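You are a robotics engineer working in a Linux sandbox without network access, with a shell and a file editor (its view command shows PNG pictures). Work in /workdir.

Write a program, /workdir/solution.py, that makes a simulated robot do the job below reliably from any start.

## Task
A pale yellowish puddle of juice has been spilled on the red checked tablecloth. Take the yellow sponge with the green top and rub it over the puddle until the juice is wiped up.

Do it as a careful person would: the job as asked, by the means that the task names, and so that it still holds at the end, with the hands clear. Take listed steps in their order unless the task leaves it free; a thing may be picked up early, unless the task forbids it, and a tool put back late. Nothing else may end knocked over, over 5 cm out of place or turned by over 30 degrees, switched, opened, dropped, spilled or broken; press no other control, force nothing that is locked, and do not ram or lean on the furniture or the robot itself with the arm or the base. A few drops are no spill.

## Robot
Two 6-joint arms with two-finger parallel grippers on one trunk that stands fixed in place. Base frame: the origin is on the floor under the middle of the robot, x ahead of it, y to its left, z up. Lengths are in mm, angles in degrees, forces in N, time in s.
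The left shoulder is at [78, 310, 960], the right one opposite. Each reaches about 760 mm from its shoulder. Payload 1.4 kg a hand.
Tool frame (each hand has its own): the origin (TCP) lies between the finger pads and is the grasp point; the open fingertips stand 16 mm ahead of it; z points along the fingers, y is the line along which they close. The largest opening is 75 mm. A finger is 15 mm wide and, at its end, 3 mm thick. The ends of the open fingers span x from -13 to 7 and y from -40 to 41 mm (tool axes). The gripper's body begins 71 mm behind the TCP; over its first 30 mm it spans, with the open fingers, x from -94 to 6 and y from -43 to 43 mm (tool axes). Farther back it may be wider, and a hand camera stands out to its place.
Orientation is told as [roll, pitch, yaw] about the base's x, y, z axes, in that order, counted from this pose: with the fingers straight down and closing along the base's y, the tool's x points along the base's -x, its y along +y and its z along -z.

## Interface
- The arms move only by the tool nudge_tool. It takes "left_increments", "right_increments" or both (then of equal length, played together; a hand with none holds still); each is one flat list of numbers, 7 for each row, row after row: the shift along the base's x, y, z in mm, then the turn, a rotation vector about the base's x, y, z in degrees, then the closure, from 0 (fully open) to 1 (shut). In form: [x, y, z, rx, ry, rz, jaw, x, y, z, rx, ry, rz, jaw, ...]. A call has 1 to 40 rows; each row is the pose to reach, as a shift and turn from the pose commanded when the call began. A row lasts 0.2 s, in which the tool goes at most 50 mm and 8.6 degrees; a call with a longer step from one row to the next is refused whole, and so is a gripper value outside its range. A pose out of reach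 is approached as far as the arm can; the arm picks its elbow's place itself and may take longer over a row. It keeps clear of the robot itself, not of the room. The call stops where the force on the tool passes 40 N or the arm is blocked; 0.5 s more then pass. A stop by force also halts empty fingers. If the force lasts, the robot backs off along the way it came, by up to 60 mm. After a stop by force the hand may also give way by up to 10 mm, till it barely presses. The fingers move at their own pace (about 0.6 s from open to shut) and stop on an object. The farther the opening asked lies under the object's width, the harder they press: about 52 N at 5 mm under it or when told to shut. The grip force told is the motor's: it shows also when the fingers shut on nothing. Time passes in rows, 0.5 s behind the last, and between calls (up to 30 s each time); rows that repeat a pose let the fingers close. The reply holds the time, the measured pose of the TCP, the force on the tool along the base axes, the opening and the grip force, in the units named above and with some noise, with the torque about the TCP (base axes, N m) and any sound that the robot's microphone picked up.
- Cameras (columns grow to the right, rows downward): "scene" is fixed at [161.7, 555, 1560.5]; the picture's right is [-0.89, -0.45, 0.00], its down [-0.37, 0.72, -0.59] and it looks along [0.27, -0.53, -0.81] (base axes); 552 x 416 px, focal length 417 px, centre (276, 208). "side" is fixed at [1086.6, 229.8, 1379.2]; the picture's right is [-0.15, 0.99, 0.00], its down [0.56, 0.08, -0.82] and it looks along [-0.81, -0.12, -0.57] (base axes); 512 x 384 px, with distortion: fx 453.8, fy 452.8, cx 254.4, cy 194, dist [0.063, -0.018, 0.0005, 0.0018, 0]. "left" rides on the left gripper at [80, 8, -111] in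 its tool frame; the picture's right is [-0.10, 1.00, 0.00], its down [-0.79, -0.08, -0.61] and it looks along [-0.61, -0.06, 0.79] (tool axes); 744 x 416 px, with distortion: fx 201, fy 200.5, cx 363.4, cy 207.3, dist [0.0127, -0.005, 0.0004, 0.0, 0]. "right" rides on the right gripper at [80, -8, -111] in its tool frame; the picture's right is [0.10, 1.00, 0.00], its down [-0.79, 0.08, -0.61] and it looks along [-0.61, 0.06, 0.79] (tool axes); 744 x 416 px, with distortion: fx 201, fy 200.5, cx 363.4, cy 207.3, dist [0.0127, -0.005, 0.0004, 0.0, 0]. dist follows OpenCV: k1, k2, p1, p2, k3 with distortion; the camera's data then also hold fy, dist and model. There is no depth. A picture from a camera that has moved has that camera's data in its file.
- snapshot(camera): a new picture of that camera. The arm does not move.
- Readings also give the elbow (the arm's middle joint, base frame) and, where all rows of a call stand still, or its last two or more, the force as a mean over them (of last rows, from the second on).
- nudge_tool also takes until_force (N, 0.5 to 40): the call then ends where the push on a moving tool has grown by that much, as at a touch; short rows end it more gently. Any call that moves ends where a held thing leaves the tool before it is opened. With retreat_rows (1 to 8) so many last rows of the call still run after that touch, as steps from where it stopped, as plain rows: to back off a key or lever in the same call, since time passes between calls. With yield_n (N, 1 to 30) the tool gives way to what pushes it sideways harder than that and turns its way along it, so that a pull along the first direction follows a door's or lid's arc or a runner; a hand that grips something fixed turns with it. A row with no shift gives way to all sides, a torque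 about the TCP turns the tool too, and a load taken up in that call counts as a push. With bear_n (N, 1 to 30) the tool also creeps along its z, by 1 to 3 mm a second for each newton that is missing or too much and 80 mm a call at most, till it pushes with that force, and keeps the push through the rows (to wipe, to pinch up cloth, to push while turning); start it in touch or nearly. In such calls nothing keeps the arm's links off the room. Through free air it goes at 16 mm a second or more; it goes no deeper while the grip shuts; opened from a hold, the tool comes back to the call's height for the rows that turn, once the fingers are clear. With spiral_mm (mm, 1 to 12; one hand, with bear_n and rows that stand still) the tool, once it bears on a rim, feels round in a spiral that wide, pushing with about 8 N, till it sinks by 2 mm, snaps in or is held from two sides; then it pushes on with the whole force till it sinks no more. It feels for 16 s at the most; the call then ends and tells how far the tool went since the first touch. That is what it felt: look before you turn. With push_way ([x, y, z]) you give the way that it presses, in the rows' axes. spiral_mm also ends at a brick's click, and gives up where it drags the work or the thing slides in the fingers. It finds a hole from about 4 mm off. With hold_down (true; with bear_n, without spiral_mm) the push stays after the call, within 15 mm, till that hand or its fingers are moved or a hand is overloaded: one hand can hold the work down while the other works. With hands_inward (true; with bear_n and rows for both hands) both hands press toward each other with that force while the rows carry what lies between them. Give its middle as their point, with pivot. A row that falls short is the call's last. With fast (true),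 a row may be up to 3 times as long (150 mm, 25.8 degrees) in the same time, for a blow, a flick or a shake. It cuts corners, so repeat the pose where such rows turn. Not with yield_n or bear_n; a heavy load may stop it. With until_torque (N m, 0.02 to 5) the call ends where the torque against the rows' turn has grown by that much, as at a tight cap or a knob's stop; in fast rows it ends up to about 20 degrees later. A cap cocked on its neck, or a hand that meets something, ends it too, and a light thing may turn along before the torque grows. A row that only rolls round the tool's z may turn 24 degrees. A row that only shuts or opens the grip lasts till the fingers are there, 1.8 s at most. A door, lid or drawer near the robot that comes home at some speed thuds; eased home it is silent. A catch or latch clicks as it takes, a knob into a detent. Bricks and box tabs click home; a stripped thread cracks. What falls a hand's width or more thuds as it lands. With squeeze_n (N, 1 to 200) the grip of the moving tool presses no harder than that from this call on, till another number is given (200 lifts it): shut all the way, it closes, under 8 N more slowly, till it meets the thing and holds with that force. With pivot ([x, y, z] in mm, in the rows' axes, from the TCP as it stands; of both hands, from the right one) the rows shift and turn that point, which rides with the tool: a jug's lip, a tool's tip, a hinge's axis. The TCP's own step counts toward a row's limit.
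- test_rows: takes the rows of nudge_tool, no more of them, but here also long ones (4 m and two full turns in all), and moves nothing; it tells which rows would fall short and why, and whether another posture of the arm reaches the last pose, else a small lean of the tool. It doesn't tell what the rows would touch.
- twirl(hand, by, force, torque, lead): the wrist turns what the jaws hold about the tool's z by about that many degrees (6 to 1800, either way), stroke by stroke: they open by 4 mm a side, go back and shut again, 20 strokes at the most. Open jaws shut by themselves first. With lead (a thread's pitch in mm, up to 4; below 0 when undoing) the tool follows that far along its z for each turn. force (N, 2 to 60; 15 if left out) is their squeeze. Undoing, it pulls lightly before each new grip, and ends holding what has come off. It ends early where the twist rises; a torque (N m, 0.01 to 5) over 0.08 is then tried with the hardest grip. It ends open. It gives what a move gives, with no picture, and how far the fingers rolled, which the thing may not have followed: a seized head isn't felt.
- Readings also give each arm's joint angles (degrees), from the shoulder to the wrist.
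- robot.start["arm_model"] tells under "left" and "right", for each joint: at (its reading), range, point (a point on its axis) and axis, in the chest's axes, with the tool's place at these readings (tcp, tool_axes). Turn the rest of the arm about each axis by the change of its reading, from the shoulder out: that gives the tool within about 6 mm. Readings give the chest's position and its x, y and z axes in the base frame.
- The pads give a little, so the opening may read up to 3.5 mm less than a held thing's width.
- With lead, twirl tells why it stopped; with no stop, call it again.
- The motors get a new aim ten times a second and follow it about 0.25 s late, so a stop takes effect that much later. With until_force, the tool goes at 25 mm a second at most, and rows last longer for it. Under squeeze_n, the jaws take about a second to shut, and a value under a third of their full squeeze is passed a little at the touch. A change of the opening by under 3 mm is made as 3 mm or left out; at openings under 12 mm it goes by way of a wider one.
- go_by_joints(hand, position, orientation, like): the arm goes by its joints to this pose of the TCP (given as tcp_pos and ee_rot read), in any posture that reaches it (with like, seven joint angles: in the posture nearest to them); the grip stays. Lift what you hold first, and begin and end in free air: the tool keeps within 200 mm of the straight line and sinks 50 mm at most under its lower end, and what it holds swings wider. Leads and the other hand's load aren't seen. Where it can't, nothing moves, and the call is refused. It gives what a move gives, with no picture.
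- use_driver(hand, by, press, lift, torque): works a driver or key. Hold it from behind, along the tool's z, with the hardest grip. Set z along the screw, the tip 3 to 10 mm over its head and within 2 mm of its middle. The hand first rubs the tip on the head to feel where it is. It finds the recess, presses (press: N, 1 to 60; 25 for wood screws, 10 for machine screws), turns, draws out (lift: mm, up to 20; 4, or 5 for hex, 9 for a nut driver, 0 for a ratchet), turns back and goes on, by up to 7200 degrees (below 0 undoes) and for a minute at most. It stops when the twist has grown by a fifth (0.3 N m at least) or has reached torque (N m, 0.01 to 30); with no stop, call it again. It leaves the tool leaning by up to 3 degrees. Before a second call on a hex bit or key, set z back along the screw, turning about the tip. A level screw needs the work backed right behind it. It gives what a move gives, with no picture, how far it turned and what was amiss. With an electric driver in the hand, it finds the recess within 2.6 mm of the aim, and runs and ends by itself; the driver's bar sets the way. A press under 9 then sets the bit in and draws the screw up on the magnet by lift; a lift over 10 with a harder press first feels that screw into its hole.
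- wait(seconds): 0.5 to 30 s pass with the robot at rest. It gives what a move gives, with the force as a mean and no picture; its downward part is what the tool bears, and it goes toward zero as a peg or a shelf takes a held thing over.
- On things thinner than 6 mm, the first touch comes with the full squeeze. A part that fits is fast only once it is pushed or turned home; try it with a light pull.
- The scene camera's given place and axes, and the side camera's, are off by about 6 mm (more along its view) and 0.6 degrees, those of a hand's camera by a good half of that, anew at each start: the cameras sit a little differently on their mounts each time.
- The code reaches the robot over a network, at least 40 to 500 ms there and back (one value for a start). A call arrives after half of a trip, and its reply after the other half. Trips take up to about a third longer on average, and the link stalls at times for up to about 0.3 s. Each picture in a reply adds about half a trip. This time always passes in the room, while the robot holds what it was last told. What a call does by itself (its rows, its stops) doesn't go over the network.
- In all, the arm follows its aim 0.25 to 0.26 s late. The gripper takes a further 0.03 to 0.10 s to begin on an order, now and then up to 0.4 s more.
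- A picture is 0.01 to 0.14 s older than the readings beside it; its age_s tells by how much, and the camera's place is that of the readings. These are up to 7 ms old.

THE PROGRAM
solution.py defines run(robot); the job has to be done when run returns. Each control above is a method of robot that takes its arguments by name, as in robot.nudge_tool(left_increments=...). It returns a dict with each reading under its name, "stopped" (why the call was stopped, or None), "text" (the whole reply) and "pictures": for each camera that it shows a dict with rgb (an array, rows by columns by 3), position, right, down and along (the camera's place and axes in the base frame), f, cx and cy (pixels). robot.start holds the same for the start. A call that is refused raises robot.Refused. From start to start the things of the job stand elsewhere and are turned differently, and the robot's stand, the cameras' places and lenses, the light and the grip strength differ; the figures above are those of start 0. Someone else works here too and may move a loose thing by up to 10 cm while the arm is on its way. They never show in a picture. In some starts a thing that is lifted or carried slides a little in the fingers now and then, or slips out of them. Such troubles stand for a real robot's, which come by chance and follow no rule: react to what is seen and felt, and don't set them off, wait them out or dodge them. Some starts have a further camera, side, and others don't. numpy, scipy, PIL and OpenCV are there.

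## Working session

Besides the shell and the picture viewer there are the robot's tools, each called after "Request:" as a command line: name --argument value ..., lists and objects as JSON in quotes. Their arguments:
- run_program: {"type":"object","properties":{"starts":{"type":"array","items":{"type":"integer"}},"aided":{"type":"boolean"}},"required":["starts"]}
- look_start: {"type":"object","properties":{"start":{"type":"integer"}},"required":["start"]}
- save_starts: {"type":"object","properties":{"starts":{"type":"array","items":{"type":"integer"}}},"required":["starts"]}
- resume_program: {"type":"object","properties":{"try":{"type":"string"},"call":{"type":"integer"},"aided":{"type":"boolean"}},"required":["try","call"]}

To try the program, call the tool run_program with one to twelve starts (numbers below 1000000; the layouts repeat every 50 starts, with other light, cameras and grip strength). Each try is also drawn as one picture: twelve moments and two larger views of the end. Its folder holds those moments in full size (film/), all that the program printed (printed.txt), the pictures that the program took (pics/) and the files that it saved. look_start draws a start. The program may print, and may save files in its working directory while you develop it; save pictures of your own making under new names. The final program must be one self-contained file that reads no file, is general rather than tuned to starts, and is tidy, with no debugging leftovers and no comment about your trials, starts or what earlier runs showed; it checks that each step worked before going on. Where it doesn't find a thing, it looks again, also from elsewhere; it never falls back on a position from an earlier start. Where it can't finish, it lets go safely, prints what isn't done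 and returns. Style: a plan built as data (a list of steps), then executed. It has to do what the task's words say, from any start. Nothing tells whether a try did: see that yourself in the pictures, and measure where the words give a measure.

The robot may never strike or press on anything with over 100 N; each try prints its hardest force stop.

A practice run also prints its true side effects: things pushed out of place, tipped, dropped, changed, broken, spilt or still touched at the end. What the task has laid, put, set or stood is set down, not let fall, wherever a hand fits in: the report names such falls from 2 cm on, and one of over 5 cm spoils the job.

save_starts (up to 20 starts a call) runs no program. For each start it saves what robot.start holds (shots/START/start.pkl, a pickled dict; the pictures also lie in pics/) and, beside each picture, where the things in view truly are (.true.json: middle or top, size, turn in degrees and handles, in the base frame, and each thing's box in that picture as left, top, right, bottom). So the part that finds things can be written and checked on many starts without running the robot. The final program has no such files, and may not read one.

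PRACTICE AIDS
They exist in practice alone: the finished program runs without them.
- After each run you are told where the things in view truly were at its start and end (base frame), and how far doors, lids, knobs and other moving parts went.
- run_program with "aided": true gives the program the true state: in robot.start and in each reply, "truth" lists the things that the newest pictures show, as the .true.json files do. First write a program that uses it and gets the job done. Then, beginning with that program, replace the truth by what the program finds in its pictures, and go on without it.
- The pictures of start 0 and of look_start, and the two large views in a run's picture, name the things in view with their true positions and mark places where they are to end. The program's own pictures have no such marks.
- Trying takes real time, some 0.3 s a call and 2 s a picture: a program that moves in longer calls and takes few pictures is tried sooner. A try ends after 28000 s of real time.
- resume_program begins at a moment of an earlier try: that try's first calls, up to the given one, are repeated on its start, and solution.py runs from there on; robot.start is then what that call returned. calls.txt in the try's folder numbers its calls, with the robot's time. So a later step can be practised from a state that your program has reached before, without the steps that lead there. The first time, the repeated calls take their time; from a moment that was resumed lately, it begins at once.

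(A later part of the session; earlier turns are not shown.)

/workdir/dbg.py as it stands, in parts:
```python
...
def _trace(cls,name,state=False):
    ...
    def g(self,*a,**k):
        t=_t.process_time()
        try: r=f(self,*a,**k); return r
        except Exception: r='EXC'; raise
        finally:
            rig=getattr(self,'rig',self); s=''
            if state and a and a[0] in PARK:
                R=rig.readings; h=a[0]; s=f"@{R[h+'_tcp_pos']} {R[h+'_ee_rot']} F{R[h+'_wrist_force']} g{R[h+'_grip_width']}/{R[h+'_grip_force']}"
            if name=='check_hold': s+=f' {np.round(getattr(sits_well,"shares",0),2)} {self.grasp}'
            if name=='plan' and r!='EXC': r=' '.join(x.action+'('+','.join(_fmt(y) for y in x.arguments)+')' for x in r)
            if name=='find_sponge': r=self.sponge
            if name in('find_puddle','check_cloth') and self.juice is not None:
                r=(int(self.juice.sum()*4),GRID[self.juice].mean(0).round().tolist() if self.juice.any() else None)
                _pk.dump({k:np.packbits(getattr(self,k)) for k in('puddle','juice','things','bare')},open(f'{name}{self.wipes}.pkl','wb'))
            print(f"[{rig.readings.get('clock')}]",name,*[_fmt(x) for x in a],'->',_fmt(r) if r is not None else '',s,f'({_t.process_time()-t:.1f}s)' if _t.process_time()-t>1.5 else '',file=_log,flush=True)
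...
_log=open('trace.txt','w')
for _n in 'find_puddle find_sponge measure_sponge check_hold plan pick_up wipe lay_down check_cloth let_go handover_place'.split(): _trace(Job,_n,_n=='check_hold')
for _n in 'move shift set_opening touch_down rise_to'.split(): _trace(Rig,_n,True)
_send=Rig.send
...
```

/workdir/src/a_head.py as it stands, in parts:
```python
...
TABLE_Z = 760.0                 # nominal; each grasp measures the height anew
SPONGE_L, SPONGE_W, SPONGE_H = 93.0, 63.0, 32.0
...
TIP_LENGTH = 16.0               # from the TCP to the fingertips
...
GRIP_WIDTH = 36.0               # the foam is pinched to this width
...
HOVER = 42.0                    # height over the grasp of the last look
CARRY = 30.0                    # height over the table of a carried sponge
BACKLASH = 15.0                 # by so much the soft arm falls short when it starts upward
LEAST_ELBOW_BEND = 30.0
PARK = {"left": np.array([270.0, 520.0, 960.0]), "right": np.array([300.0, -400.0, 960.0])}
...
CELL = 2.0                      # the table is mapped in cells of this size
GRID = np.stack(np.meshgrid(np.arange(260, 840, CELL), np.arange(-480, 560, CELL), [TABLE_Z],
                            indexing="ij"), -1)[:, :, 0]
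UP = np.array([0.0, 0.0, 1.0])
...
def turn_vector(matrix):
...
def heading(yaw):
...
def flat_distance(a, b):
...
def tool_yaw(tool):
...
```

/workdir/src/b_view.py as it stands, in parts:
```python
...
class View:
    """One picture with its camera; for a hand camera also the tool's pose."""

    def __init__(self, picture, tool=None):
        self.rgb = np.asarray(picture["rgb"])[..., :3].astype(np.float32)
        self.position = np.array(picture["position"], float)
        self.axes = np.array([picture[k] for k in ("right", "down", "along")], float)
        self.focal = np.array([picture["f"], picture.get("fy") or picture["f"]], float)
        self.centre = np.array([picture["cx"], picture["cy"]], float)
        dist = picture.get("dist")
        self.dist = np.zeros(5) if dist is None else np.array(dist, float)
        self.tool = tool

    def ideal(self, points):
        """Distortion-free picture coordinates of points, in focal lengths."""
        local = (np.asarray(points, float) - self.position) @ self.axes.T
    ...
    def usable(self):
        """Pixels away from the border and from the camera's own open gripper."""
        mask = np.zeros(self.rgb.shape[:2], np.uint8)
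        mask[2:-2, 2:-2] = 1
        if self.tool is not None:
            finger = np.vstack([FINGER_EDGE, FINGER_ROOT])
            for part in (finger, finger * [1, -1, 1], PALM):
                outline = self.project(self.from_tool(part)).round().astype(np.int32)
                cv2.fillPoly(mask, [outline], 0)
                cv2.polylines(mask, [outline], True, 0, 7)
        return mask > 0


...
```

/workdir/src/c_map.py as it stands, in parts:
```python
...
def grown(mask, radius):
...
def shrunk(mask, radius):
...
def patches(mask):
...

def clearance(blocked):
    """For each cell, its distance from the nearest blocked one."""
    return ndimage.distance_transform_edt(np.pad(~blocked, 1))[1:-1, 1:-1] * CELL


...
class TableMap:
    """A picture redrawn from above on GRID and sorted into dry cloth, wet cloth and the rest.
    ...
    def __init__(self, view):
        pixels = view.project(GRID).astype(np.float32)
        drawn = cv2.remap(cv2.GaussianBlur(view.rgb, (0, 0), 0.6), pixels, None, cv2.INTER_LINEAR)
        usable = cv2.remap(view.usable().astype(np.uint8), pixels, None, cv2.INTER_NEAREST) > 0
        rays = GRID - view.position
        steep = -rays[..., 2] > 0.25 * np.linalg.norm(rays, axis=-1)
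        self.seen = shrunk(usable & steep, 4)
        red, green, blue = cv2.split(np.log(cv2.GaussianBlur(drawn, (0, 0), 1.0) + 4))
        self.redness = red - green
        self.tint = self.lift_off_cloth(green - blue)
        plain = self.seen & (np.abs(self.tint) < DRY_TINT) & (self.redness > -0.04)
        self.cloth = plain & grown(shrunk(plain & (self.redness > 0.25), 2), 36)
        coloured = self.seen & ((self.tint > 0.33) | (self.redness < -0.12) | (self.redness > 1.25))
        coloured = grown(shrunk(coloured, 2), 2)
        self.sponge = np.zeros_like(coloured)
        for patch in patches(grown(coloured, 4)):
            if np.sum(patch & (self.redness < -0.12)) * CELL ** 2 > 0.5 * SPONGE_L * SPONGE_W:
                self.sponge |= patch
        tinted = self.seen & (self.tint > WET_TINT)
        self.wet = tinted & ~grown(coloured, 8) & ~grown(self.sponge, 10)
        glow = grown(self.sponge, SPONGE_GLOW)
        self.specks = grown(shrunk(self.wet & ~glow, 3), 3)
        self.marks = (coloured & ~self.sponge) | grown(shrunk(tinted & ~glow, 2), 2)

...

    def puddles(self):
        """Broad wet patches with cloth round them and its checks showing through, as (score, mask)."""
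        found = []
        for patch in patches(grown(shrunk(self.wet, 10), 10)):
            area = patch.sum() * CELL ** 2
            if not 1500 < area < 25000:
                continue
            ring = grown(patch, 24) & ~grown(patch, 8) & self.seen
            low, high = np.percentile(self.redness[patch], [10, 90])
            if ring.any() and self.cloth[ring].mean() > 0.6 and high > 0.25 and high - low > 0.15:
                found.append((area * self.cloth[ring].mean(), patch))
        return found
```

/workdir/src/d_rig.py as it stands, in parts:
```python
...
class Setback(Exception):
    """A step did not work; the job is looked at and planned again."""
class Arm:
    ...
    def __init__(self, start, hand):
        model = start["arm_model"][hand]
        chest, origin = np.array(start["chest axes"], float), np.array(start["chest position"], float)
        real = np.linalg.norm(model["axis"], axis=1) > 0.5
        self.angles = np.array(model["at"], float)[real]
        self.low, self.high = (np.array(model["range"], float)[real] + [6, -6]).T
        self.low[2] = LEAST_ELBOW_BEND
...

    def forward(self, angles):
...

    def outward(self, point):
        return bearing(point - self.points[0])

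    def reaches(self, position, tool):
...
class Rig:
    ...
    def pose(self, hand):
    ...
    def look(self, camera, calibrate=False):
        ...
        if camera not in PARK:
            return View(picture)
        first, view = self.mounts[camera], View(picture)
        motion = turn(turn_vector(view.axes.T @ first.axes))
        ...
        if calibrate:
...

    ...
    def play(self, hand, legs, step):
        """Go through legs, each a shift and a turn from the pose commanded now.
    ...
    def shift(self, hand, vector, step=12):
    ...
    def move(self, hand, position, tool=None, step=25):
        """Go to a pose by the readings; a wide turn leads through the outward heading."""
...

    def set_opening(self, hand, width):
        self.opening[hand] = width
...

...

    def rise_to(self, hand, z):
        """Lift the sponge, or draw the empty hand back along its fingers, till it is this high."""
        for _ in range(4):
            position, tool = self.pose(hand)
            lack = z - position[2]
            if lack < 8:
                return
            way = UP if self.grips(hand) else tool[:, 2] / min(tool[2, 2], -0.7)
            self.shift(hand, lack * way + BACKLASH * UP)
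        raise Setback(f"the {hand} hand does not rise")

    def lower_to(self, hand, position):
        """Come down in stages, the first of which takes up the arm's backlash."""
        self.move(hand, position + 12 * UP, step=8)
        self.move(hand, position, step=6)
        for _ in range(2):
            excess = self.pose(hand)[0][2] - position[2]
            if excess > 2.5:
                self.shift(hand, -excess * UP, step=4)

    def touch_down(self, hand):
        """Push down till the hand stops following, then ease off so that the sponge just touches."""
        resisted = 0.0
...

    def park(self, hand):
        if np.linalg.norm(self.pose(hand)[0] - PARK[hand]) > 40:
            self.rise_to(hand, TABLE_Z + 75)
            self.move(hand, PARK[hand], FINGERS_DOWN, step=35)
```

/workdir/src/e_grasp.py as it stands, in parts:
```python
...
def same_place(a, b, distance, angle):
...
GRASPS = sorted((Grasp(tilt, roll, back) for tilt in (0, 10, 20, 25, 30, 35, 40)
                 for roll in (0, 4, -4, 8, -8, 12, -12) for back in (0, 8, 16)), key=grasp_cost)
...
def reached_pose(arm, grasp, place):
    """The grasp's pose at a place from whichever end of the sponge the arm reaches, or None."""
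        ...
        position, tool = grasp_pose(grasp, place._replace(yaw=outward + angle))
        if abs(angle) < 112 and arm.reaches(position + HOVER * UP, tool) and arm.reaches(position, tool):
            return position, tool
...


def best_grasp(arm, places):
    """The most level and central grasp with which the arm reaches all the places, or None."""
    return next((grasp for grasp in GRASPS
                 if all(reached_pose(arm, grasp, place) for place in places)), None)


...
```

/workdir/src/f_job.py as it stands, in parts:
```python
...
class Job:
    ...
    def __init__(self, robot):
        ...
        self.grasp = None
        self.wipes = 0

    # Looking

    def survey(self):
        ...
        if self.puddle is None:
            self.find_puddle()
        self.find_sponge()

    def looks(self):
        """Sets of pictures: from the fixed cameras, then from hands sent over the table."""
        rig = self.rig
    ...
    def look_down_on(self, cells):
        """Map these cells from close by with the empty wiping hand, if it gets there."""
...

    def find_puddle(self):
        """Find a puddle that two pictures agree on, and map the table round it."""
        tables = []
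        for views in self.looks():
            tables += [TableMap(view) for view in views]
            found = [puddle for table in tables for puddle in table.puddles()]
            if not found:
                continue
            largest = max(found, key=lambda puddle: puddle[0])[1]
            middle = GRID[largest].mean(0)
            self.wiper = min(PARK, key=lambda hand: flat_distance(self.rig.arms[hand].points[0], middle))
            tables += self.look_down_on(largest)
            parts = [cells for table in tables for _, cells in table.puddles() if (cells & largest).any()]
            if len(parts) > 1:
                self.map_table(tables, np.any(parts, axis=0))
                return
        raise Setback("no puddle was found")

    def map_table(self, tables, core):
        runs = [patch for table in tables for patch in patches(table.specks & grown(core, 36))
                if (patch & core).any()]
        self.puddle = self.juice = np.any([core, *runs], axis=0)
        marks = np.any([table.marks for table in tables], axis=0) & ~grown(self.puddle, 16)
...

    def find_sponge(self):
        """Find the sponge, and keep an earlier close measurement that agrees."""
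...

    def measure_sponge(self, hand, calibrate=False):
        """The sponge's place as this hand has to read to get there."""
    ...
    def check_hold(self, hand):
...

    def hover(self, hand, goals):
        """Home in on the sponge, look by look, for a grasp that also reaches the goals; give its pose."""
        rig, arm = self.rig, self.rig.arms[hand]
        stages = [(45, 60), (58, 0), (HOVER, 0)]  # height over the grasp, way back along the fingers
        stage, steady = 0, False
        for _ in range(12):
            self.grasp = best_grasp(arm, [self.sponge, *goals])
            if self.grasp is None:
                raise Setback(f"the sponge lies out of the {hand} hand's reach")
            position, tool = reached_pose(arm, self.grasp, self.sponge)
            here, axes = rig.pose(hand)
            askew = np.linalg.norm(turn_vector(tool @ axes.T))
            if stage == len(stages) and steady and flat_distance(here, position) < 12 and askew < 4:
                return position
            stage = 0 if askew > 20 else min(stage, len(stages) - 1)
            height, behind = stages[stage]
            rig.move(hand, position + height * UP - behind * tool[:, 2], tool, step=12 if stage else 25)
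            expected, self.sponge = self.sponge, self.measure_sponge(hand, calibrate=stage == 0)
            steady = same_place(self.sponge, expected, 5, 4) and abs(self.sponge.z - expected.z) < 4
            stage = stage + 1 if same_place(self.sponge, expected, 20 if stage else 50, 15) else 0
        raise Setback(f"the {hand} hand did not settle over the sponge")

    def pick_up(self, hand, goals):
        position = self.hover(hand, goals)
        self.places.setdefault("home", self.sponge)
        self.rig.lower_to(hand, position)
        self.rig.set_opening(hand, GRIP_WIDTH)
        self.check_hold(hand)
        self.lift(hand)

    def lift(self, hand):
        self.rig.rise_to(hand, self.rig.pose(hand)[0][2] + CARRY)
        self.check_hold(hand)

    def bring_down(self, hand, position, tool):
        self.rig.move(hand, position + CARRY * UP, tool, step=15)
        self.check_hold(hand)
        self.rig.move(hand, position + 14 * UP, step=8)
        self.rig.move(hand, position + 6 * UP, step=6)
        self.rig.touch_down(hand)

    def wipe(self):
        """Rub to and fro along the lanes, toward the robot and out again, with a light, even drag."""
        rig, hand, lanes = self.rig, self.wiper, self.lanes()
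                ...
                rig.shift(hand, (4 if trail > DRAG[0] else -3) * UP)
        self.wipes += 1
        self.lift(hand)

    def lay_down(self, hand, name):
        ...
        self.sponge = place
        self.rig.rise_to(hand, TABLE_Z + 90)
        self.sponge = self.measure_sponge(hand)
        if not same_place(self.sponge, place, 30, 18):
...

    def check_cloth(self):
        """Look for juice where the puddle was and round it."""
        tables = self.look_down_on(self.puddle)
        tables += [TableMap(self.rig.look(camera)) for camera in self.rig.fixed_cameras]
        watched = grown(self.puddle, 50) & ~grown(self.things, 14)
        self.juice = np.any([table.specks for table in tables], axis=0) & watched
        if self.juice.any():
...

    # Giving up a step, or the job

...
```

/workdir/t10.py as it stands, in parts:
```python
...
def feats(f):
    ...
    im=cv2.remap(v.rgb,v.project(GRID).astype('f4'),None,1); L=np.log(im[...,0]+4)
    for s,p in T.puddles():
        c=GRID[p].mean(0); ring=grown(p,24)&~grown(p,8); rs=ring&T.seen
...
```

```bash
cd /workdir && python3 - <<'E'
def sub(p,old,new):
    s=open(p).read(); assert s.count(old)==1,(p,old,s.count(old)); open(p,'w').write(s.replace(old,new))
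def between(p,a,b,new):
    s=open(p).read(); i=s.index(a); j=s.index(b,i) if b else len(s); open(p,'w').write(s[:i]+new+s[j:])

# ---- head
sub('src/a_head.py','''BACKLASH = 15.0 ''','''RUN_IN = 24.0                   # length of the straight way down to an exact pose
BACKLASH = 15.0 ''')
sub('src/a_head.py','CARRY = 30.0 ','CARRY = 30.0 ')

# ---- view
sub('src/b_view.py','''    """One picture with its camera; for a hand camera also the tool's pose."""

    def __init__(self, picture, tool=None):''','''    """One picture with its camera.

    tool is the pose of the hand that carries the camera; balls, as (centre,
    radius), enclose the arms that may stand in a fixed camera's way.
    """

    def __init__(self, picture, tool=None, balls=()):''')
sub('src/b_view.py','''        self.tool = tool

''','''        self.tool = tool
        self.balls = balls

''')
sub('src/b_view.py','''away from the border and from the camera's own open gripper."""
        mask = np.zeros(self.rgb.shape[:2], np.uint8)
        mask[2:-2, 2:-2] = 1
''','''away from the border, from the arms and from the camera's own open gripper."""
        mask = np.zeros(self.rgb.shape[:2], np.uint8)
        mask[2:-2, 2:-2] = 1
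        for centre, radius in self.balls:
            depth = (centre - self.position) @ self.axes[2]
            if depth > radius:
                pixel = self.ideal(centre) * self.focal + self.centre
                cv2.circle(mask, [int(value) for value in pixel], int(radius * self.focal[0] / depth), 0, -1)
''')
s=open('src/b_view.py').read(); open('src/b_view.py','w').write(s.rstrip('\n')+'\n\n')

# ---- map
sub('src/c_map.py','''        self.redness = red - green
''','''        self.shade, self.redness = red, red - green
''')
between('src/c_map.py','    def puddles(self):',None,'''    def looks_like_puddle(self, patch):
        """A puddle is roundish and evenly tinted, with cloth round it and the checks showing through."""
        area, core = patch.sum() * CELL ** 2, shrunk(patch, 4)
        ring = grown(patch, 24) & ~grown(patch, 8) & self.seen
        if not (1800 < area < 25000 and ring.any()):
            return False
        enclosing = 4 * np.pi * np.linalg.eigvalsh(np.cov(GRID[patch][:, :2].T))[-1]
        return (area > 0.38 * enclosing and self.cloth[ring].mean() > 0.66
                and spread(self.tint[core]) < 0.14 and spread(self.redness[core]) > 0.15
                and spread(self.shade[core]) < 0.9
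                and abs(np.median(self.shade[core]) - np.median(self.shade[ring])) < 0.35)

    def puddles(self):
        return [patch for patch in patches(grown(shrunk(self.wet, 10), 10)) if self.looks_like_puddle(patch)]


def wet_spots(tables):
    """The specks that are shown by at least as many pictures as show dry cloth all round them."""
    ayes = np.sum([grown(table.specks, 16) for table in tables], axis=0)
    noes = np.sum([shrunk(table.cloth, 16) for table in tables], axis=0)
    return np.any([table.specks for table in tables], axis=0) & (ayes >= noes)

''')
sub('src/c_map.py','''def clearance(blocked):''','''def spread(values):
    return np.ptp(np.percentile(values, [5, 95]))


def clearance(blocked):''')

# ---- rig
sub('src/d_rig.py','''        real = np.linalg.norm(model["axis"], axis=1) > 0.5
''','''        self.real = real = np.linalg.norm(model["axis"], axis=1) > 0.5
''')
sub('src/d_rig.py','''    def outward(self, point):''','''    def balls(self, readings):
        """Balls that enclose the arm at these joint readings."""
        tcp, _, points, _ = self.forward(np.array(readings, float)[self.real])
        links = [(centre, 55) for a, b in zip(points, points[1:]) for centre in np.linspace(a, b, 8)]
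        return links + [(centre, 90) for centre in np.linspace(points[-1], tcp, 4)[:-1]]

    def outward(self, point):''')
sub('src/d_rig.py','''            return View(picture)
''','''            return View(picture, balls=[ball for hand, arm in self.arms.items()
                                        for ball in arm.balls(self.readings[hand + "_joint angles"])])
''')
sub('src/d_rig.py','''    def set_opening(self, hand, width):''','''    def approach(self, hand, position, tool):
        """Come down to a nearby pose by a loop that is the same each time.

        The soft joints rest off their aim according to the way they last
        moved. The loop repeats that error, so a second go makes up for it,
        and it stays as it is when the hand goes on straight down.
        """
        here, axes = self.pose(hand)
        error = np.r_[position - here, turn_vector(tool @ axes.T)]
        above = error + np.r_[RUN_IN * UP, 0, 0, 0]
        detour = np.r_[15 * heading(self.arms[hand].outward(position) + 140), 3 * tool @ [0.6, 0, 1]]
        self.play(hand, [above + detour, above, error], step=8)

    def set_opening(self, hand, width):''')
between('src/d_rig.py','    def rise_to(','    def touch_down(','''    def rise_to(self, hand, z):
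        for _ in range(4):
            lack = z - self.pose(hand)[0][2]
            if lack < 8:
                return
            self.shift(hand, (lack + BACKLASH) * UP)
        raise Setback(f"the {hand} hand does not rise")

    def lower_to(self, hand, z):
        for short in (12, 0, 0):
            excess = self.pose(hand)[0][2] - z - short
            if excess > 2:
                self.shift(hand, -excess * UP, step=5)

    def withdraw(self, hand):
        """Draw the open fingers off the sponge's end, since rising beside it could roll it over."""
        position, tool = self.pose(hand)
        if position[2] < TABLE_Z + SPONGE_H + TIP_LENGTH + 8:
            self.shift(hand, 6 * UP - (SPONGE_L / 2 + 18) * heading(tool_yaw(tool)), step=7)
        self.rise_to(hand, TABLE_Z + 85)

''')
sub('src/d_rig.py','''            self.rise_to(hand, TABLE_Z + 75)
''','''            self.withdraw(hand)
''')

# ---- grasp
sub('src/e_grasp.py','''        if abs(angle) < 112 and arm.reaches(position + HOVER * UP, tool) and arm.reaches(position, tool):''',
'''        if abs(angle) < 112 and all(arm.reaches(position + z * UP, tool) for z in (HOVER + RUN_IN, 0)):''')
sub('src/e_grasp.py','''def best_grasp(arm, places):
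    """The most level and central grasp with which the arm reaches all the places, or None."""
    return next((grasp for grasp in GRASPS
''','''def best_grasp(arm, places, preferred=()):
    """The most level and central grasp with which the arm reaches all the places, or None."""
    return next((grasp for grasp in [*preferred, *GRASPS]
''')

# ---- job
p='src/f_job.py'
sub(p,'''        self.wipes = 0

''','''        self.wipes = 0
        self.unchecked = False      # whether the cloth has been rubbed since it was last looked at

''')
sub(p,'''            self.find_puddle()
        self.find_sponge()
''','''            self.find_puddle()
        if self.unchecked:
            self.find_juice()
        self.find_sponge()
''')
between(p,'    def find_puddle(','    def map_table(','''    def find_puddle(self):
        """Find a puddle that a second picture confirms, and map the table round it.

        A hand's camera misplaces what is far off, so only the fixed cameras
        and the close look go into the map.
        """
        fixed = []
        for views in self.looks():
            tables = [TableMap(view) for view in views]
            fixed = fixed or tables
            sightings = [(table, cells) for table in tables for cells in table.puddles()]
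            for witness, cells in sorted(sightings, key=lambda sighting: -sighting[1].sum()):
                middle, around = GRID[cells].mean(0), grown(cells, 30)
                self.wiper = min(PARK, key=lambda hand: flat_distance(self.rig.arms[hand].points[0], middle))
                exact = fixed + self.look_down_on(cells)
                parts = [(table, part) for table in exact for part in table.puddles() if (part & around).any()]
                if any(table is not witness for table, _ in parts):
                    self.map_table(exact, np.any([part for _, part in parts], axis=0))
                    return
        raise Setback("no puddle was found")

''')
sub(p,'''    def find_sponge(self):''','''    def find_juice(self):
        """Look for what is left where the puddle was and round it."""
        tables = self.look_down_on(self.puddle)
        tables += [TableMap(self.rig.look(camera)) for camera in self.rig.fixed_cameras]
        self.juice = wet_spots(tables) & grown(self.puddle, 50) & ~grown(self.things, 14)
        self.unchecked = False

    def find_sponge(self):''')
between(p,'    def hover(','    def lift(','''    def hover(self, hand, goals):
        """Home in over the sponge, look by look, for a grasp that also reaches the goals; give its pose."""
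        rig, arm = self.rig, self.rig.arms[hand]
        close_looks, steady = 0, False
        for count in range(14):
            self.grasp = best_grasp(arm, [self.sponge, *goals], [self.grasp] if close_looks else [])
            if self.grasp is None:
                raise Setback(f"the sponge lies out of the {hand} hand's reach")
            position, tool = reached_pose(arm, self.grasp, self.sponge)
            here, axes = rig.pose(hand)
            off, askew = flat_distance(here, position), np.linalg.norm(turn_vector(tool @ axes.T))
            aside = abs((here - position) @ heading(self.sponge.yaw + 90))
            if close_looks > 1 and steady and aside < 1.5 + count / 5 and off < 8 and askew < 4:
                return position
            afar = count == 0 or off > 80 or askew > 20
            if afar:
                rig.move(hand, position + 45 * UP - 60 * tool[:, 2], tool)
            else:
                rig.approach(hand, position + (HOVER if close_looks else HOVER + 10) * UP, tool)
            expected, self.sponge = self.sponge, self.measure_sponge(hand, calibrate=afar)
            steady = same_place(self.sponge, expected, 5, 4) and abs(self.sponge.z - expected.z) < 4
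            close_looks = 0 if afar else close_looks + 1
        raise Setback(f"the {hand} hand did not settle over the sponge")

    def pick_up(self, hand, goals):
        position = self.hover(hand, goals)
        self.places.setdefault("home", self.sponge)
        self.rig.lower_to(hand, position[2])
        self.rig.set_opening(hand, GRIP_WIDTH)
        self.check_hold(hand)
        self.lift(hand)

''')
between(p,'    def bring_down(','    def wipe(','''    def bring_down(self, hand, position, tool):
        self.rig.move(hand, position + CARRY * UP, tool, step=15)
        self.check_hold(hand)
        for height in (20, 14):
            self.rig.approach(hand, position + height * UP, tool)
        self.rig.lower_to(hand, position[2] + 6)
        self.rig.touch_down(hand)

''')
sub(p,'''        self.wipes += 1
''','''        self.wipes, self.unchecked = self.wipes + 1, True
''')
sub(p,'''        self.rig.rise_to(hand, TABLE_Z + 90)
''','''        self.rig.withdraw(hand)
''')
between(p,'    def check_cloth(','    # Giving up','''    def check_cloth(self):
        self.find_juice()
        if self.juice.any():
            raise Setback("some juice is left")

''')
sub('dbg.py',"'move shift set_opening touch_down rise_to'","'move approach lower_to withdraw set_opening touch_down'")
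sub('dbg.py',"lay_down check_cloth let_go","lay_down find_juice let_go")
sub('dbg.py',"in('find_puddle','check_cloth')","in('find_puddle','find_juice')")
sub('t10.py','for s,p in T.puddles()','for p in T.puddles()')
sub('t9.py','for s,p in T.puddles()','for p in T.puddles()')
E
./build.sh && python3 t10.py && python3 t6.py | cut -c1-150
```

```text
253 area ringseen ringcloth tint spread dL round Lrange
True 193
[[ 1824.       0.45     0.68     0.08     0.03    -0.23     0.4      0.28]
 [ 3470.56     0.57     0.79     0.09     0.04    -0.2      0.46     0.3 ]
 [ 5116.8      0.64     0.93     0.12     0.04    -0.17     0.59     0.33]
 [ 8420.       1.       1.       0.14     0.05    -0.13     0.81     0.43]
 [ 9967.2      1.       1.       0.15     0.06     0.       0.87     0.5 ]
 [12345.76     1.       1.       0.15     0.08     0.16     0.9      0.69]
 [14856.       1.       1.       0.16     0.09     0.25     0.96     0.73]]
False 17
[[ 3080.       0.62     0.8      0.13     0.04    -0.16     0.51     0.24]
 [ 3092.8      0.62     0.83     0.13     0.04    -0.16     0.52     0.26]
 [ 3175.2      0.62     0.93     0.13     0.04    -0.15     0.55     0.29]
 [ 6144.       0.7      1.       0.14     0.05    -0.13     0.76     0.33]
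 [10373.6      1.       1.       0.14     0.06    -0.1      0.96     0.41]
 [12493.76     1.       1.       0.15     0.06    -0.09     0.97     0.84]
 [12920.       1.       1.       0.15     0.06    -0.09     0.97     1.03]]
0 pud [ 543. -156.] sp [519.   2. 792.  54.] ho 0 ['right(25, 0, 0)'] lanes 4 t 0.4 0.2
1 pud [499. -95.] sp [417. 227. 792. -49.] ho [464.  65. 792.  10.] ['left(10, 0, 0)', 'right(20, 0, 0)', 'left(10, 0, 0)'] lanes 4 t 0.3 4.4
2 pud [ 488. -140.] sp [434. 196. 792.  13.] ho [478.  20. 792. -15.] ['left(10, 0, 0)', 'right(20, 0, 0)', 'left(10, 0, 0)'] lanes 3 t 0.4 1.1
3 pud [ 483. -102.] sp [439. 138. 792.  11.] ho 0 ['right(30, 0, 0)'] lanes 3 t 0.4 0.2
4 pud [547. -46.] sp [563. 102. 792.  19.] ho 0 ['right(40, 4, 0)'] lanes 4 t 0.8 0.9
5 pud [592. -97.] sp [618.  49. 792. -11.] ho [557.  63. 792.  35.] ['left(35, 0, 0)', 'right(35, 0, 0)', 'left(35, 0, 0)'] lanes 3 t 0.3 3.1
6 pud [546. -51.] sp [455.  56. 792.  61.] ho 0 ['right(35, 0, 0)'] lanes 4 t 0.7 0.5
7 pud [ 591. -155.] sp [644.  11. 792.   4.] ho [556.   5. 792.  10.] ['left(40, -8, 16)', 'right(30, 0, 0)', 'left(40, -8, 16)'] lanes 4 t 0.8 4.1
8 pud [ 503. -154.] sp [509.  68. 792.  -1.] ho 0 ['right(30, 0, 0)'] lanes 3 t 0.6 0.5
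9 pud [ 541. -154.] sp [541. 244. 792. -76.] ho [506.   6. 792. -15.] ['left(20, 0, 0)', 'right(20, 0, 0)', 'left(20, 0, 0)'] lanes 3 t 0.8 7.8
10 pud [ 541. -100.] sp [530. 277. 792.  54.] ho [506.  60. 792.  35.] ['left(10, 0, 0)', 'right(25, 0, 0)', 'left(10, 0, 0)'] lanes 3 t 0.4 3.7
11 pud [500. -53.] sp [535.  74. 792. -51.] ho [465. 107. 792.  35.] ['left(20, 0, 0)', 'right(25, 0, 0)', 'left(20, 0, 0)'] lanes 4 t 0.4 4.7
12 EXC AttributeError("'R' object has no attribute 'nudge_tool'")
13 pud [ 542. -103.] sp [479. 142. 792. -27.] ho [507.  57. 792.  10.] ['left(10, 0, 0)', 'right(25, 0, 0)', 'left(10, 0, 0)'] lanes 3 t 0.6 9.1
14 pud [598. -94.] sp [563.  73. 792. -59.] ho [538.  66. 792.  10.] ['left(25, 0, 0)', 'right(35, 0, 0)', 'left(25, 0, 0)'] lanes 3 t 0.3 3.4
15 pud [ 492. -109.] sp [448.  52. 792.   2.] ho 0 ['right(20, 0, 0)'] lanes 3 t 0.5 0.1
16 pud [ 548. -160.] sp [477.  13. 792. -12.] ho 0 ['right(20, 0, 0)'] lanes 3 t 0.4 0.1
17 pud [487. -99.] sp [526. 201. 792.  74.] ho [452.  61. 792. -15.] ['left(10, 0, 0)', 'right(20, 0, 0)', 'left(10, 0, 0)'] lanes 3 t 0.4 3.4
18 pud [538. -98.] sp [497. 279. 792.  57.] ho [503.  62. 792.  35.] ['left(10, 0, 0)', 'right(25, 0, 0)', 'left(10, 0, 0)'] lanes 3 t 0.6 4.0
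19 pud [494. -97.] sp [459.  68. 792.  65.] ho 0 ['right(20, 0, 0)'] lanes 4 t 0.6 0.3
20 pud [541. -50.] sp [586. 222. 792.  48.] ho [506. 110. 792.  10.] ['left(20, 0, 0)', 'right(35, 0, 0)', 'left(20, 0, 0)'] lanes 3 t 0.6 5.9
21 pud [543. -59.] sp [463. 378. 792.  54.] ho [508. 101. 792.  35.] ['left(10, 0, 0)', 'right(30, 0, 0)', 'left(10, 0, 0)'] lanes 3 t 0.4 4.0
22 pud [ 544. -101.] sp [445. 165. 792. -23.] ho [509.  59. 792.  35.] ['left(10, 0, 0)', 'right(25, 0, 0)', 'left(10, 0, 0)'] lanes 3 t 0.4 4.0
23 pud [591. -50.] sp [608. 171. 792. -26.] ho [556. 110. 792.  35.] ['left(25, 0, 0)', 'right(40, 0, 0)', 'left(25, 0, 0)'] lanes 3 t 0.4 3.0
24 pud [577. -51.] sp [617. 233. 792.  64.] ho [542. 109. 792.  35.] ['left(35, -4, 0)', 'right(40, 0, 0)', 'left(35, -4, 0)'] lanes 4 t 0.4 2.9
25 pud [595. -99.] sp [636. 300. 792.   1.] ho [560.  61. 792.  35.] ['left(30, 0, 0)', 'right(35, 0, 0)', 'left(30, 0, 0)'] lanes 3 t 0.4 3.1
26 pud [540. -50.] sp [434. 118. 792. -83.] ho 0 ['right(30, 0, 0)'] lanes 3 t 0.4 0.1
27 pud [ 596. -155.] sp [608. -25. 792.  22.] ho 0 ['right(35, 0, 0)'] lanes 4 t 0.4 0.2
28 pud [589. -56.] sp [512. 240. 792.  33.] ho [554. 104. 792.  35.] ['left(20, 0, 0)', 'right(40, 0, 0)', 'left(20, 0, 0)'] lanes 3 t 0.4 2.7
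29 pud [ 539. -109.] sp [552. 191. 792. -43.] ho [504.  51. 792.  10.] ['left(10, 0, 0)', 'right(25, 0, 0)', 'left(10, 0, 0)'] lanes 3 t 0.4 3.9
```

Request:
run_program --starts '[12,24,4,5,23,28,26,6]'

```text
start 12: the program ran to its end; ended at 173 s after 112 calls; force stops 0; side effects: none; picture: runs/014_start12/film.png
truly, at the start (base frame, mm): sponge middle [547.0, 277.0, 776.0]
truly, at the end (base frame, mm): sponge middle [547.0, 277.0, 776.0]; white lid middle [705.0, -335.0, 875.0], turned -90.0 degrees; empty jar middle [705.0, -335.0, 819.0], turned -90.0 degrees
Done: the juice is wiped up and the sponge is put back

start 24: the program ran to its end; ended at 235 s after 138 calls; force stops 0; side effects: none; picture: runs/014_start24/film.png
truly, at the start (base frame, mm): sponge middle [629.0, 237.0, 776.0]
truly, at the end (base frame, mm): sponge middle [629.0, 234.0, 776.0]
Setback: the left hand cannot lay the sponge at its home place
Done: the juice is wiped up and the sponge is put back

start 4: the program ran to its end; ended at 112 s after 66 calls; force stops 0; side effects: none; picture: runs/014_start4/film.png
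truly, at the start (base frame, mm): sponge middle [565.0, 98.0, 776.0]; turmeric slice middle [702.0, 170.0, 768.0], turned 120.0 degrees; turmeric slice middle [697.0, 136.0, 767.0], turned 50.0 degrees; ginger slice middle [699.0, 269.0, 768.0], turned -20.0 degrees; ginger slice middle [704.0, 297.0, 773.0], turned -170.0 degrees; ginger slice middle [702.0, 298.0, 768.0], turned -90.0 degrees; turmeric slice middle [719.0, 153.0, 773.0], turned -170.0 degrees; blue saucer middle [715.0, 145.0, 769.0], turned -90.0 degrees; turmeric slice middle [718.0, 150.0, 768.0], turned -90.0 degrees; white saucer middle [715.0, 280.0, 769.0], turned -90.0 degrees; ginger slice middle [727.0, 259.0, 767.0], turned 50.0 degrees; turmeric slice middle [726.0, 128.0, 769.0], turned -20.0 degrees; chilli middle [709.0, 47.0, 764.0], turned -90.0 degrees; ginger slice middle [733.0, 290.0, 768.0], turned 120.0 degrees; candle middle [690.0, 415.0, 782.0], turned -90.0 degrees
truly, at the end (base frame, mm): sponge middle [557.0, 94.0, 776.0]; white lid middle [705.0, -335.0, 875.0], turned -90.0 degrees; empty jar middle [705.0, -335.0, 819.0], turned -90.0 degrees
Done: the juice is wiped up and the sponge is put back

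start 5: the program ran to its end; ended at 191 s after 116 calls; force stops 1, the hardest at 40 N; side effects: none; picture: runs/014_start5/film.png
truly, at the start (base frame, mm): sponge middle [619.0, 44.0, 776.0]; chilli middle [758.0, -135.0, 763.0], turned -89.0 degrees; chilli middle [759.0, -102.0, 764.0], turned -90.0 degrees; turmeric root middle [759.0, -234.0, 768.0], turned -90.0 degrees; turmeric root middle [748.0, -281.0, 768.0], turned -90.0 degrees
truly, at the end (base frame, mm): sponge middle [619.0, 44.0, 776.0]
Setback: the left arm stopped in row 3 (left hand): the force on the tool passed its limit at 40 N (the readings are from after the stop); the commanded pose is now the measured one
Done: the juice is wiped up and the sponge is put back

start 23: the program ran to its end; ended at 221 s after 114 calls; force stops 0; side effects: none; picture: runs/014_start23/film.png
truly, at the start (base frame, mm): sponge middle [608.0, 171.0, 776.0]
truly, at the end (base frame, mm): sponge middle [605.0, 172.0, 776.0]
Done: the juice is wiped up and the sponge is put back

start 28: the program ran to its end; ended at 201 s after 112 calls; force stops 0; side effects: none; picture: runs/014_start28/film.png
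truly, at the start (base frame, mm): sponge middle [515.0, 243.0, 776.0]
truly, at the end (base frame, mm): sponge middle [516.0, 243.0, 776.0]
Done: the juice is wiped up and the sponge is put back

start 26: the program ran to its end; ended at 111 s after 68 calls; force stops 0; side effects: none; picture: runs/014_start26/film.png
truly, at the start (base frame, mm): sponge middle [436.0, 122.0, 776.0]; chilli middle [708.0, -85.0, 763.0], turned -89.0 degrees; turmeric root middle [709.0, -184.0, 768.0], turned -90.0 degrees; turmeric root middle [698.0, -231.0, 768.0], turned -90.0 degrees; chilli middle [709.0, -51.0, 764.0], turned -90.0 degrees; white lid middle [705.0, -335.0, 875.0], turned -90.0 degrees; chilli middle [709.0, -23.0, 763.0], turned -95.0 degrees
truly, at the end (base frame, mm): sponge middle [440.0, 119.0, 776.0]; white lid middle [705.0, -335.0, 875.0], turned -90.0 degrees; empty jar middle [705.0, -335.0, 819.0], turned -90.0 degrees
Done: the juice is wiped up and the sponge is put back

start 6: the program ran to its end; ended at 116 s after 67 calls; force stops 0; side effects: none; picture: runs/014_start6/film.png
truly, at the start (base frame, mm): sponge middle [453.0, 57.0, 776.0]; turmeric slice middle [697.0, 136.0, 767.0], turned 50.0 degrees; turmeric slice middle [702.0, 170.0, 768.0], turned 120.0 degrees; chilli middle [709.0, 47.0, 764.0], turned -90.0 degrees; blue saucer middle [715.0, 145.0, 769.0], turned -90.0 degrees
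truly, at the end (base frame, mm): sponge middle [455.0, 58.0, 776.0]; white lid middle [705.0, -335.0, 875.0], turned -90.0 degrees; empty jar middle [705.0, -335.0, 819.0], turned -90.0 degrees
Done: the juice is wiped up and the sponge is put back
```

```bash
cd /workdir && grep -n -B16 -A8 'passed its limit' runs/014_start5/trace.txt | cut -c1-190; echo; grep -E 'plan|pick_up|lay_down' runs/014_start24/trace.txt | cut -c1-120;  grep -B12 'lay_down left home -> EXC' runs/014_start24/trace.txt | cut -c1-190; grep -h TEXT runs/014*/trace.txt | cut -c1-200
```

```text
97-[161.4] approach left [539.4, 56.6, 831.7] .. ->  @[540.9, 56.7, 833.6] [-0.3, -34.9, 26.1] F[0.0, 1.6, 2.5] g74.5/0.0 
98-[161.4] measure_sponge left -> P(543,59,795.3,26)  
99-[165.1] lower_to left 789.3 ->  @[539.4, 55.7, 789.0] [-0.1, -34.7, 25.9] F[-0.1, -0.1, 2.0] g74.5/0.0 
100-[166.2] set_opening left 36.0 ->  @[540.5, 56.0, 789.4] [0.1, -35.3, 25.9] F[-2.7, 2.6, 2.6] g37.0/8.4 
101-[166.2] check_hold left ->  @[540.5, 56.0, 789.4] [0.1, -35.3, 25.9] F[-2.7, 2.6, 2.6] g37.0/8.4 [1.   0.91] Grasp(tilt=35, roll=0, back=0) 
102-[167.9] check_hold left ->  @[533.3, 60.3, 814.4] [2.5, -34.1, 24.5] F[6.4, -3.4, -2.1] g36.8/7.2 [1.   0.76] Grasp(tilt=35, roll=0, back=0) 
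103-[167.9] pick_up left [P(623,50,792.0,-11)] ->   
104-[170.1] move left [612.3, 40.1, 823.2] .. ->  @[615.0, 35.5, 841.4] [-1.7, -36.3, -7.7] F[-15.4, 8.2, -0.7] g36.8/7.4 
105-[170.1] check_hold left ->  @[615.0, 35.5, 841.4] [-1.7, -36.3, -7.7] F[-15.4, 8.2, -0.7] g36.8/7.4 [1.   0.76] Grasp(tilt=35, roll=0, back=0) 
106-   stroke [615.1, 42.3, 814.3] [-0.2, -34.5, -9.1] [-5.5, 3.1, 0.9] 36.8 7.2
107-[172.6] approach left [612.3, 40.1, 813.2] .. ->  @[615.1, 42.3, 814.3] [-0.2, -34.5, -9.1] F[-5.5, 3.1, 0.9] g36.8/7.2 
108-   stroke [612.8, 40.5, 808.1] [-0.1, -35.4, -8.7] [0.5, 0.8, 3.1] 36.8 7.3
109-[175.0] approach left [612.3, 40.1, 807.2] .. ->  @[612.8, 40.5, 808.1] [-0.1, -35.4, -8.7] F[0.5, 0.8, 3.1] g36.8/7.3 
110-[176.0] lower_to left 799.2 ->  @[612.7, 40.3, 799.5] [-0.1, -35.4, -8.7] F[0.5, 0.5, 2.0] g36.8/6.6 
111-[179.2] touch_down left ->  @[613.6, 39.5, 793.7] [-0.3, -35.8, -8.7] F[-9.5, 5.5, 2.5] g36.9/7.9 
112-[180.3] set_opening left 75.0 ->  @[613.0, 40.2, 791.5] [-0.1, -35.5, -8.7] F[-6.8, 3.9, 0.4] g74.8/0.2 
113:   TEXT ['stops so far: 1, the hardest at 40 N', 'stopped in row 3 (left hand): the force on the tool passed its limit at 40 N (the readings are from after the stop); the commanded pose 
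114-[181.4] withdraw left -> EXC @[610.8, 41.1, 785.0] [-0.1, -35.3, -8.7] F[0.2, 0.6, 1.4] g74.8/0.1 
115-[181.4] lay_down left home -> EXC  
116-   TEXT ['stops so far: 1, the hardest at 40 N'] 74.8 0.1
117-   TEXT ['stops so far: 1, the hardest at 40 N'] 74.8 0.1
118-[186.2] withdraw left ->  @[545.0, 52.1, 855.6] [0.2, -34.2, -9.1] F[5.5, -3.0, -1.6] g74.8/0.1 
119-   TEXT ['stops so far: 1, the hardest at 40 N'] 74.8 0.0
120-[190.0] move left [270.0, 520.0, 960.0] .. ->  @[271.5, 515.2, 970.1] [-0.4, -1.5, 0.6] F[-3.3, -3.5, -2.4] g74.8/0.0 
121-[190.0] let_go ->   

[13.3] plan -> park(right) pick_up(left,[P(543,108,792.0,35)]) lay_down(left,handover) park(left) pick_up(right,[P(543,1
[39.3] pick_up left [P(543,108,792.0,35)] ->   (1.9s)
[57.6] lay_down left handover ->   
[82.2] pick_up right [P(543,108,792.0,35)] ->   (1.7s)
[153.3] lay_down right handover ->   
[177.9] pick_up left [P(616,233,792.0,64)] ->   
[177.9] lay_down left home -> EXC  
[193.2] plan -> park(right) pick_up(left,[P(627,236,791.1,64)]) lay_down(left,home) park(left) park(right)  
[212.3] pick_up left [P(627,236,791.1,64)] ->   
[231.2] lay_down left home ->   
[165.1] measure_sponge left -> P(547,112,790.0,37)  
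   stroke [546.4, 109.8, 843.3] [-5.2, -35.1, 40.2] [0.0, 0.4, 2.6] 74.9 0.1
[168.7] approach left [542.8, 109.5, 838.1] .. ->  @[546.4, 109.8, 843.3] [-5.2, -35.1, 40.2] F[0.0, 0.4, 2.6] g74.9/0.1 
[168.7] measure_sponge left -> P(545,109,790.2,37)  
   stroke [541.7, 106.9, 827.8] [-4.9, -34.9, 39.6] [-0.1, 0.6, 2.1] 74.9 0.1
[171.3] approach left [541.2, 107.1, 828.3] .. ->  @[541.7, 106.9, 827.8] [-4.9, -34.9, 39.6] F[-0.1, 0.6, 2.1] g74.9/0.1 
[171.3] measure_sponge left -> P(545,109,790.0,37)  
[174.8] lower_to left 786.1 ->  @[541.8, 105.9, 785.3] [-4.9, -34.8, 39.7] F[0.2, 0.6, 1.4] g74.9/0.1 
[176.2] set_opening left 36.0 ->  @[543.4, 106.3, 785.4] [-5.2, -35.4, 40.0] F[3.2, -2.1, 1.5] g37.4/6.9 
[176.2] check_hold left ->  @[543.4, 106.3, 785.4] [-5.2, -35.4, 40.0] F[3.2, -2.1, 1.5] g37.4/6.9 [1.   0.93] Grasp(tilt=35, roll=-4, back=0) 
[177.9] check_hold left ->  @[535.5, 110.3, 812.7] [-2.6, -34.5, 38.4] F[1.8, -0.4, -2.9] g37.2/6.3 [1.   0.85] Grasp(tilt=35, roll=-4, back=0) 
[177.9] pick_up left [P(616,233,792.0,64)] ->   
[177.9] lay_down left home -> EXC  
   TEXT ['stopped in row 1 (right hand): the held thing left the tool; the commanded pose is now the measured one'] 35.9 8.4
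   TEXT ['stopped in row 1 (right hand): the held thing left the tool; the commanded pose is now the measured one'] 35.9 7.0
   TEXT ['stopped in row 4 (left hand): the held thing left the tool; the commanded pose is now the measured one'] 36.1 6.9
   TEXT ['stopped in row 1 (right hand): the held thing left the tool; the commanded pose is now the measured one'] 35.9 7.3
   TEXT ['stops so far: 1, the hardest at 40 N', 'stopped in row 3 (left hand): the force on the tool passed its limit at 40 N (the readings are from after the stop); the commanded pose is now the mea
   TEXT ['stops so far: 1, the hardest at 40 N'] 74.8 0.1
   TEXT ['stops so far: 1, the hardest at 40 N'] 74.8 0.1
   TEXT ['stops so far: 1, the hardest at 40 N'] 74.8 0.0
   TEXT ['stopped in row 4 (right hand): the held thing left the tool; the commanded pose is now the measured one'] 36.1 7.2
   TEXT ['stopped in row 9 (right hand): the held thing left the tool; the commanded pose is now the measured one'] 36.1 7.0
```

```bash
cd /workdir && python3 - <<'E'
import glob,re
for d in sorted(glob.glob('runs/014*')+glob.glob('runs/011*[074]')):
    out=[]; z=None
    for l in open(d+'/trace.txt'):
        m=re.search(r'(set_opening \w+ 36|touch_down \w+).*@\[([-\d.]+), ([-\d.]+), ([-\d.]+)\]',l)
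        if m:
            if m[1][0]=='s': z=float(m[4]); out.append(f'| {m[1].split()[1][0]}{z:.0f}')
            else: out.append(f'{float(m[4])-z:+.0f}')
        m=re.search(r'measure_sponge \w+ -> P\(([-\d.]+),([-\d.]+),([-\d.]+)',l)
    n=sum('measure_sponge' in l for l in open(d+'/trace.txt'))
    print(d[5:],*out,' looks',n)
E
grep -h withdraw -B1 runs/014_start{12,24,23,28}/trace.txt | grep -A1 set_opening | grep -v '^--' | cut -c1-120
```

```text
011_start0 | r788 -0 +1  looks 4
011_start14 | l791 +2 | r795 +1 +1 | l794 +1  looks 14
011_start24 | l785  looks 16
011_start27 | r790 -0 +2  looks 4
011_start4 | r793 +2 +4  looks 4
011_start7 | l788 +2 | r795 -2 -3 | l786 +0  looks 12
014_start12 | l784 +2 | r791 -0 +2 | l785 -0  looks 12
014_start23 | l793 -3 | r791 +0 +1 | l793 +0  looks 12
014_start24 | l788 +1 | r788 -1 +2 | l785 +12 | l787 +1  looks 15
014_start26 | r800 -5 -2  looks 4
014_start28 | l786 +1 | r790 -2 +1 | l786 -2  looks 12
014_start4 | r793 -1 +3  looks 4
014_start5 | l796 -5 | r788 +1 -0 | l789 +4  looks 11
014_start6 | r784 +1 +4  looks 4
[49.4] set_opening left 75.0 ->  @[505.4, 112.6, 784.4] [-0.1, -9.8, 35.1] F[-3.3, 1.1, 1.5] g74.5/0.1 
[53.9] withdraw left ->  @[448.7, 80.6, 855.9] [1.8, -9.5, 34.7] F[-4.9, 3.0, -2.0] g74.5/0.0 
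[127.3] set_opening right 75.0 ->  @[502.2, 112.7, 794.5] [-0.1, -35.2, 35.0] F[-3.9, -2.7, 0.2] g74.9/0.0 
[131.8] withdraw right ->  @[448.4, 69.4, 850.6] [-0.1, -33.4, 35.1] F[-1.3, -2.1, -1.8] g74.9/0.1 
[165.5] set_opening left 75.0 ->  @[545.7, 274.5, 784.1] [-0.3, -10.5, -2.9] F[1.2, 0.9, 2.2] g74.9/0.1 
[170.0] withdraw left ->  @[475.0, 277.5, 857.0] [-0.2, -8.6, -2.9] F[5.7, 0.4, -2.3] g74.9/0.0 
[52.9] set_opening left 75.0 ->  @[540.4, 106.1, 788.0] [-9.4, -29.7, 39.6] F[0.3, 0.1, 1.9] g74.9/0.0 
[57.6] withdraw left ->  @[482.0, 73.3, 854.9] [-7.3, -29.4, 38.8] F[-0.1, 0.6, -1.9] g74.9/0.2 
[148.5] set_opening right 75.0 ->  @[538.9, 106.1, 790.3] [-0.2, -40.1, 35.1] F[0.9, 1.1, 0.4] g74.9/0.0 
[153.3] withdraw right ->  @[483.7, 63.2, 856.2] [0.1, -38.5, 35.2] F[4.0, 3.1, -2.4] g74.9/0.2 
[185.1] set_opening left 75.0 ->  @[536.7, 109.5, 798.2] [-3.0, -34.7, 38.7] F[2.6, -1.6, -1.1] g74.9/0.1 
[189.5] withdraw left ->  @[484.6, 70.4, 856.4] [-2.9, -34.2, 38.3] F[0.8, -0.1, -2.7] g74.9/0.0 
[226.4] set_opening left 75.0 ->  @[626.2, 232.4, 790.0] [-9.7, -30.2, 68.5] F[1.7, -0.3, 1.3] g74.9/0.1 
[231.2] withdraw left ->  @[593.7, 177.4, 855.9] [-7.6, -30.4, 67.5] F[-4.7, 1.2, -3.3] g74.9/0.0 
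[63.7] set_opening left 75.0 ->  @[553.9, 108.7, 785.3] [0.1, -25.3, 35.0] F[-0.2, -0.8, 2.5] g75.0/0.0 
[68.9] withdraw left ->  @[495.3, 74.9, 843.3] [2.1, -24.8, 34.7] F[-1.9, 2.3, -3.0] g75.0/0.1 
[159.4] set_opening right 75.0 ->  @[546.6, 103.2, 792.6] [-0.1, -40.6, 35.1] F[-1.2, -1.9, 0.0] g75.0/0.0 
[164.8] withdraw right ->  @[493.4, 59.7, 850.2] [0.2, -38.7, 34.7] F[0.5, -0.3, -2.4] g75.0/0.0 
[211.9] set_opening left 75.0 ->  @[605.3, 168.0, 795.3] [-0.1, -25.4, -24.0] F[-1.0, -1.0, -0.2] g75.0/0.0 
[217.1] withdraw left ->  @[540.4, 192.7, 854.0] [-0.5, -23.2, -23.8] F[-3.0, 0.3, -3.1] g75.0/0.0 
[53.8] set_opening left 75.0 ->  @[550.7, 102.2, 781.3] [0.1, -19.9, 34.9] F[-1.8, 0.9, 0.5] g75.0/0.1 
[58.8] withdraw left ->  @[495.3, 70.7, 854.0] [2.2, -19.7, 34.3] F[0.7, 0.7, -2.3] g75.0/0.1 
[144.4] set_opening right 75.0 ->  @[550.0, 103.0, 787.5] [0.2, -40.2, 35.1] F[0.6, 0.0, 0.1] g75.0/0.0 
[149.4] withdraw right ->  @[495.2, 59.5, 856.2] [0.3, -38.5, 34.8] F[1.5, 0.1, -2.3] g75.0/0.1 
[192.4] set_opening left 75.0 ->  @[513.1, 239.8, 783.3] [0.1, -20.2, 35.1] F[-2.7, 1.0, 1.3] g75.0/0.1 
[197.4] withdraw left ->  @[455.5, 203.5, 857.0] [1.1, -18.9, 34.8] F[-0.8, -0.4, -2.0] g75.0/0.1 
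```

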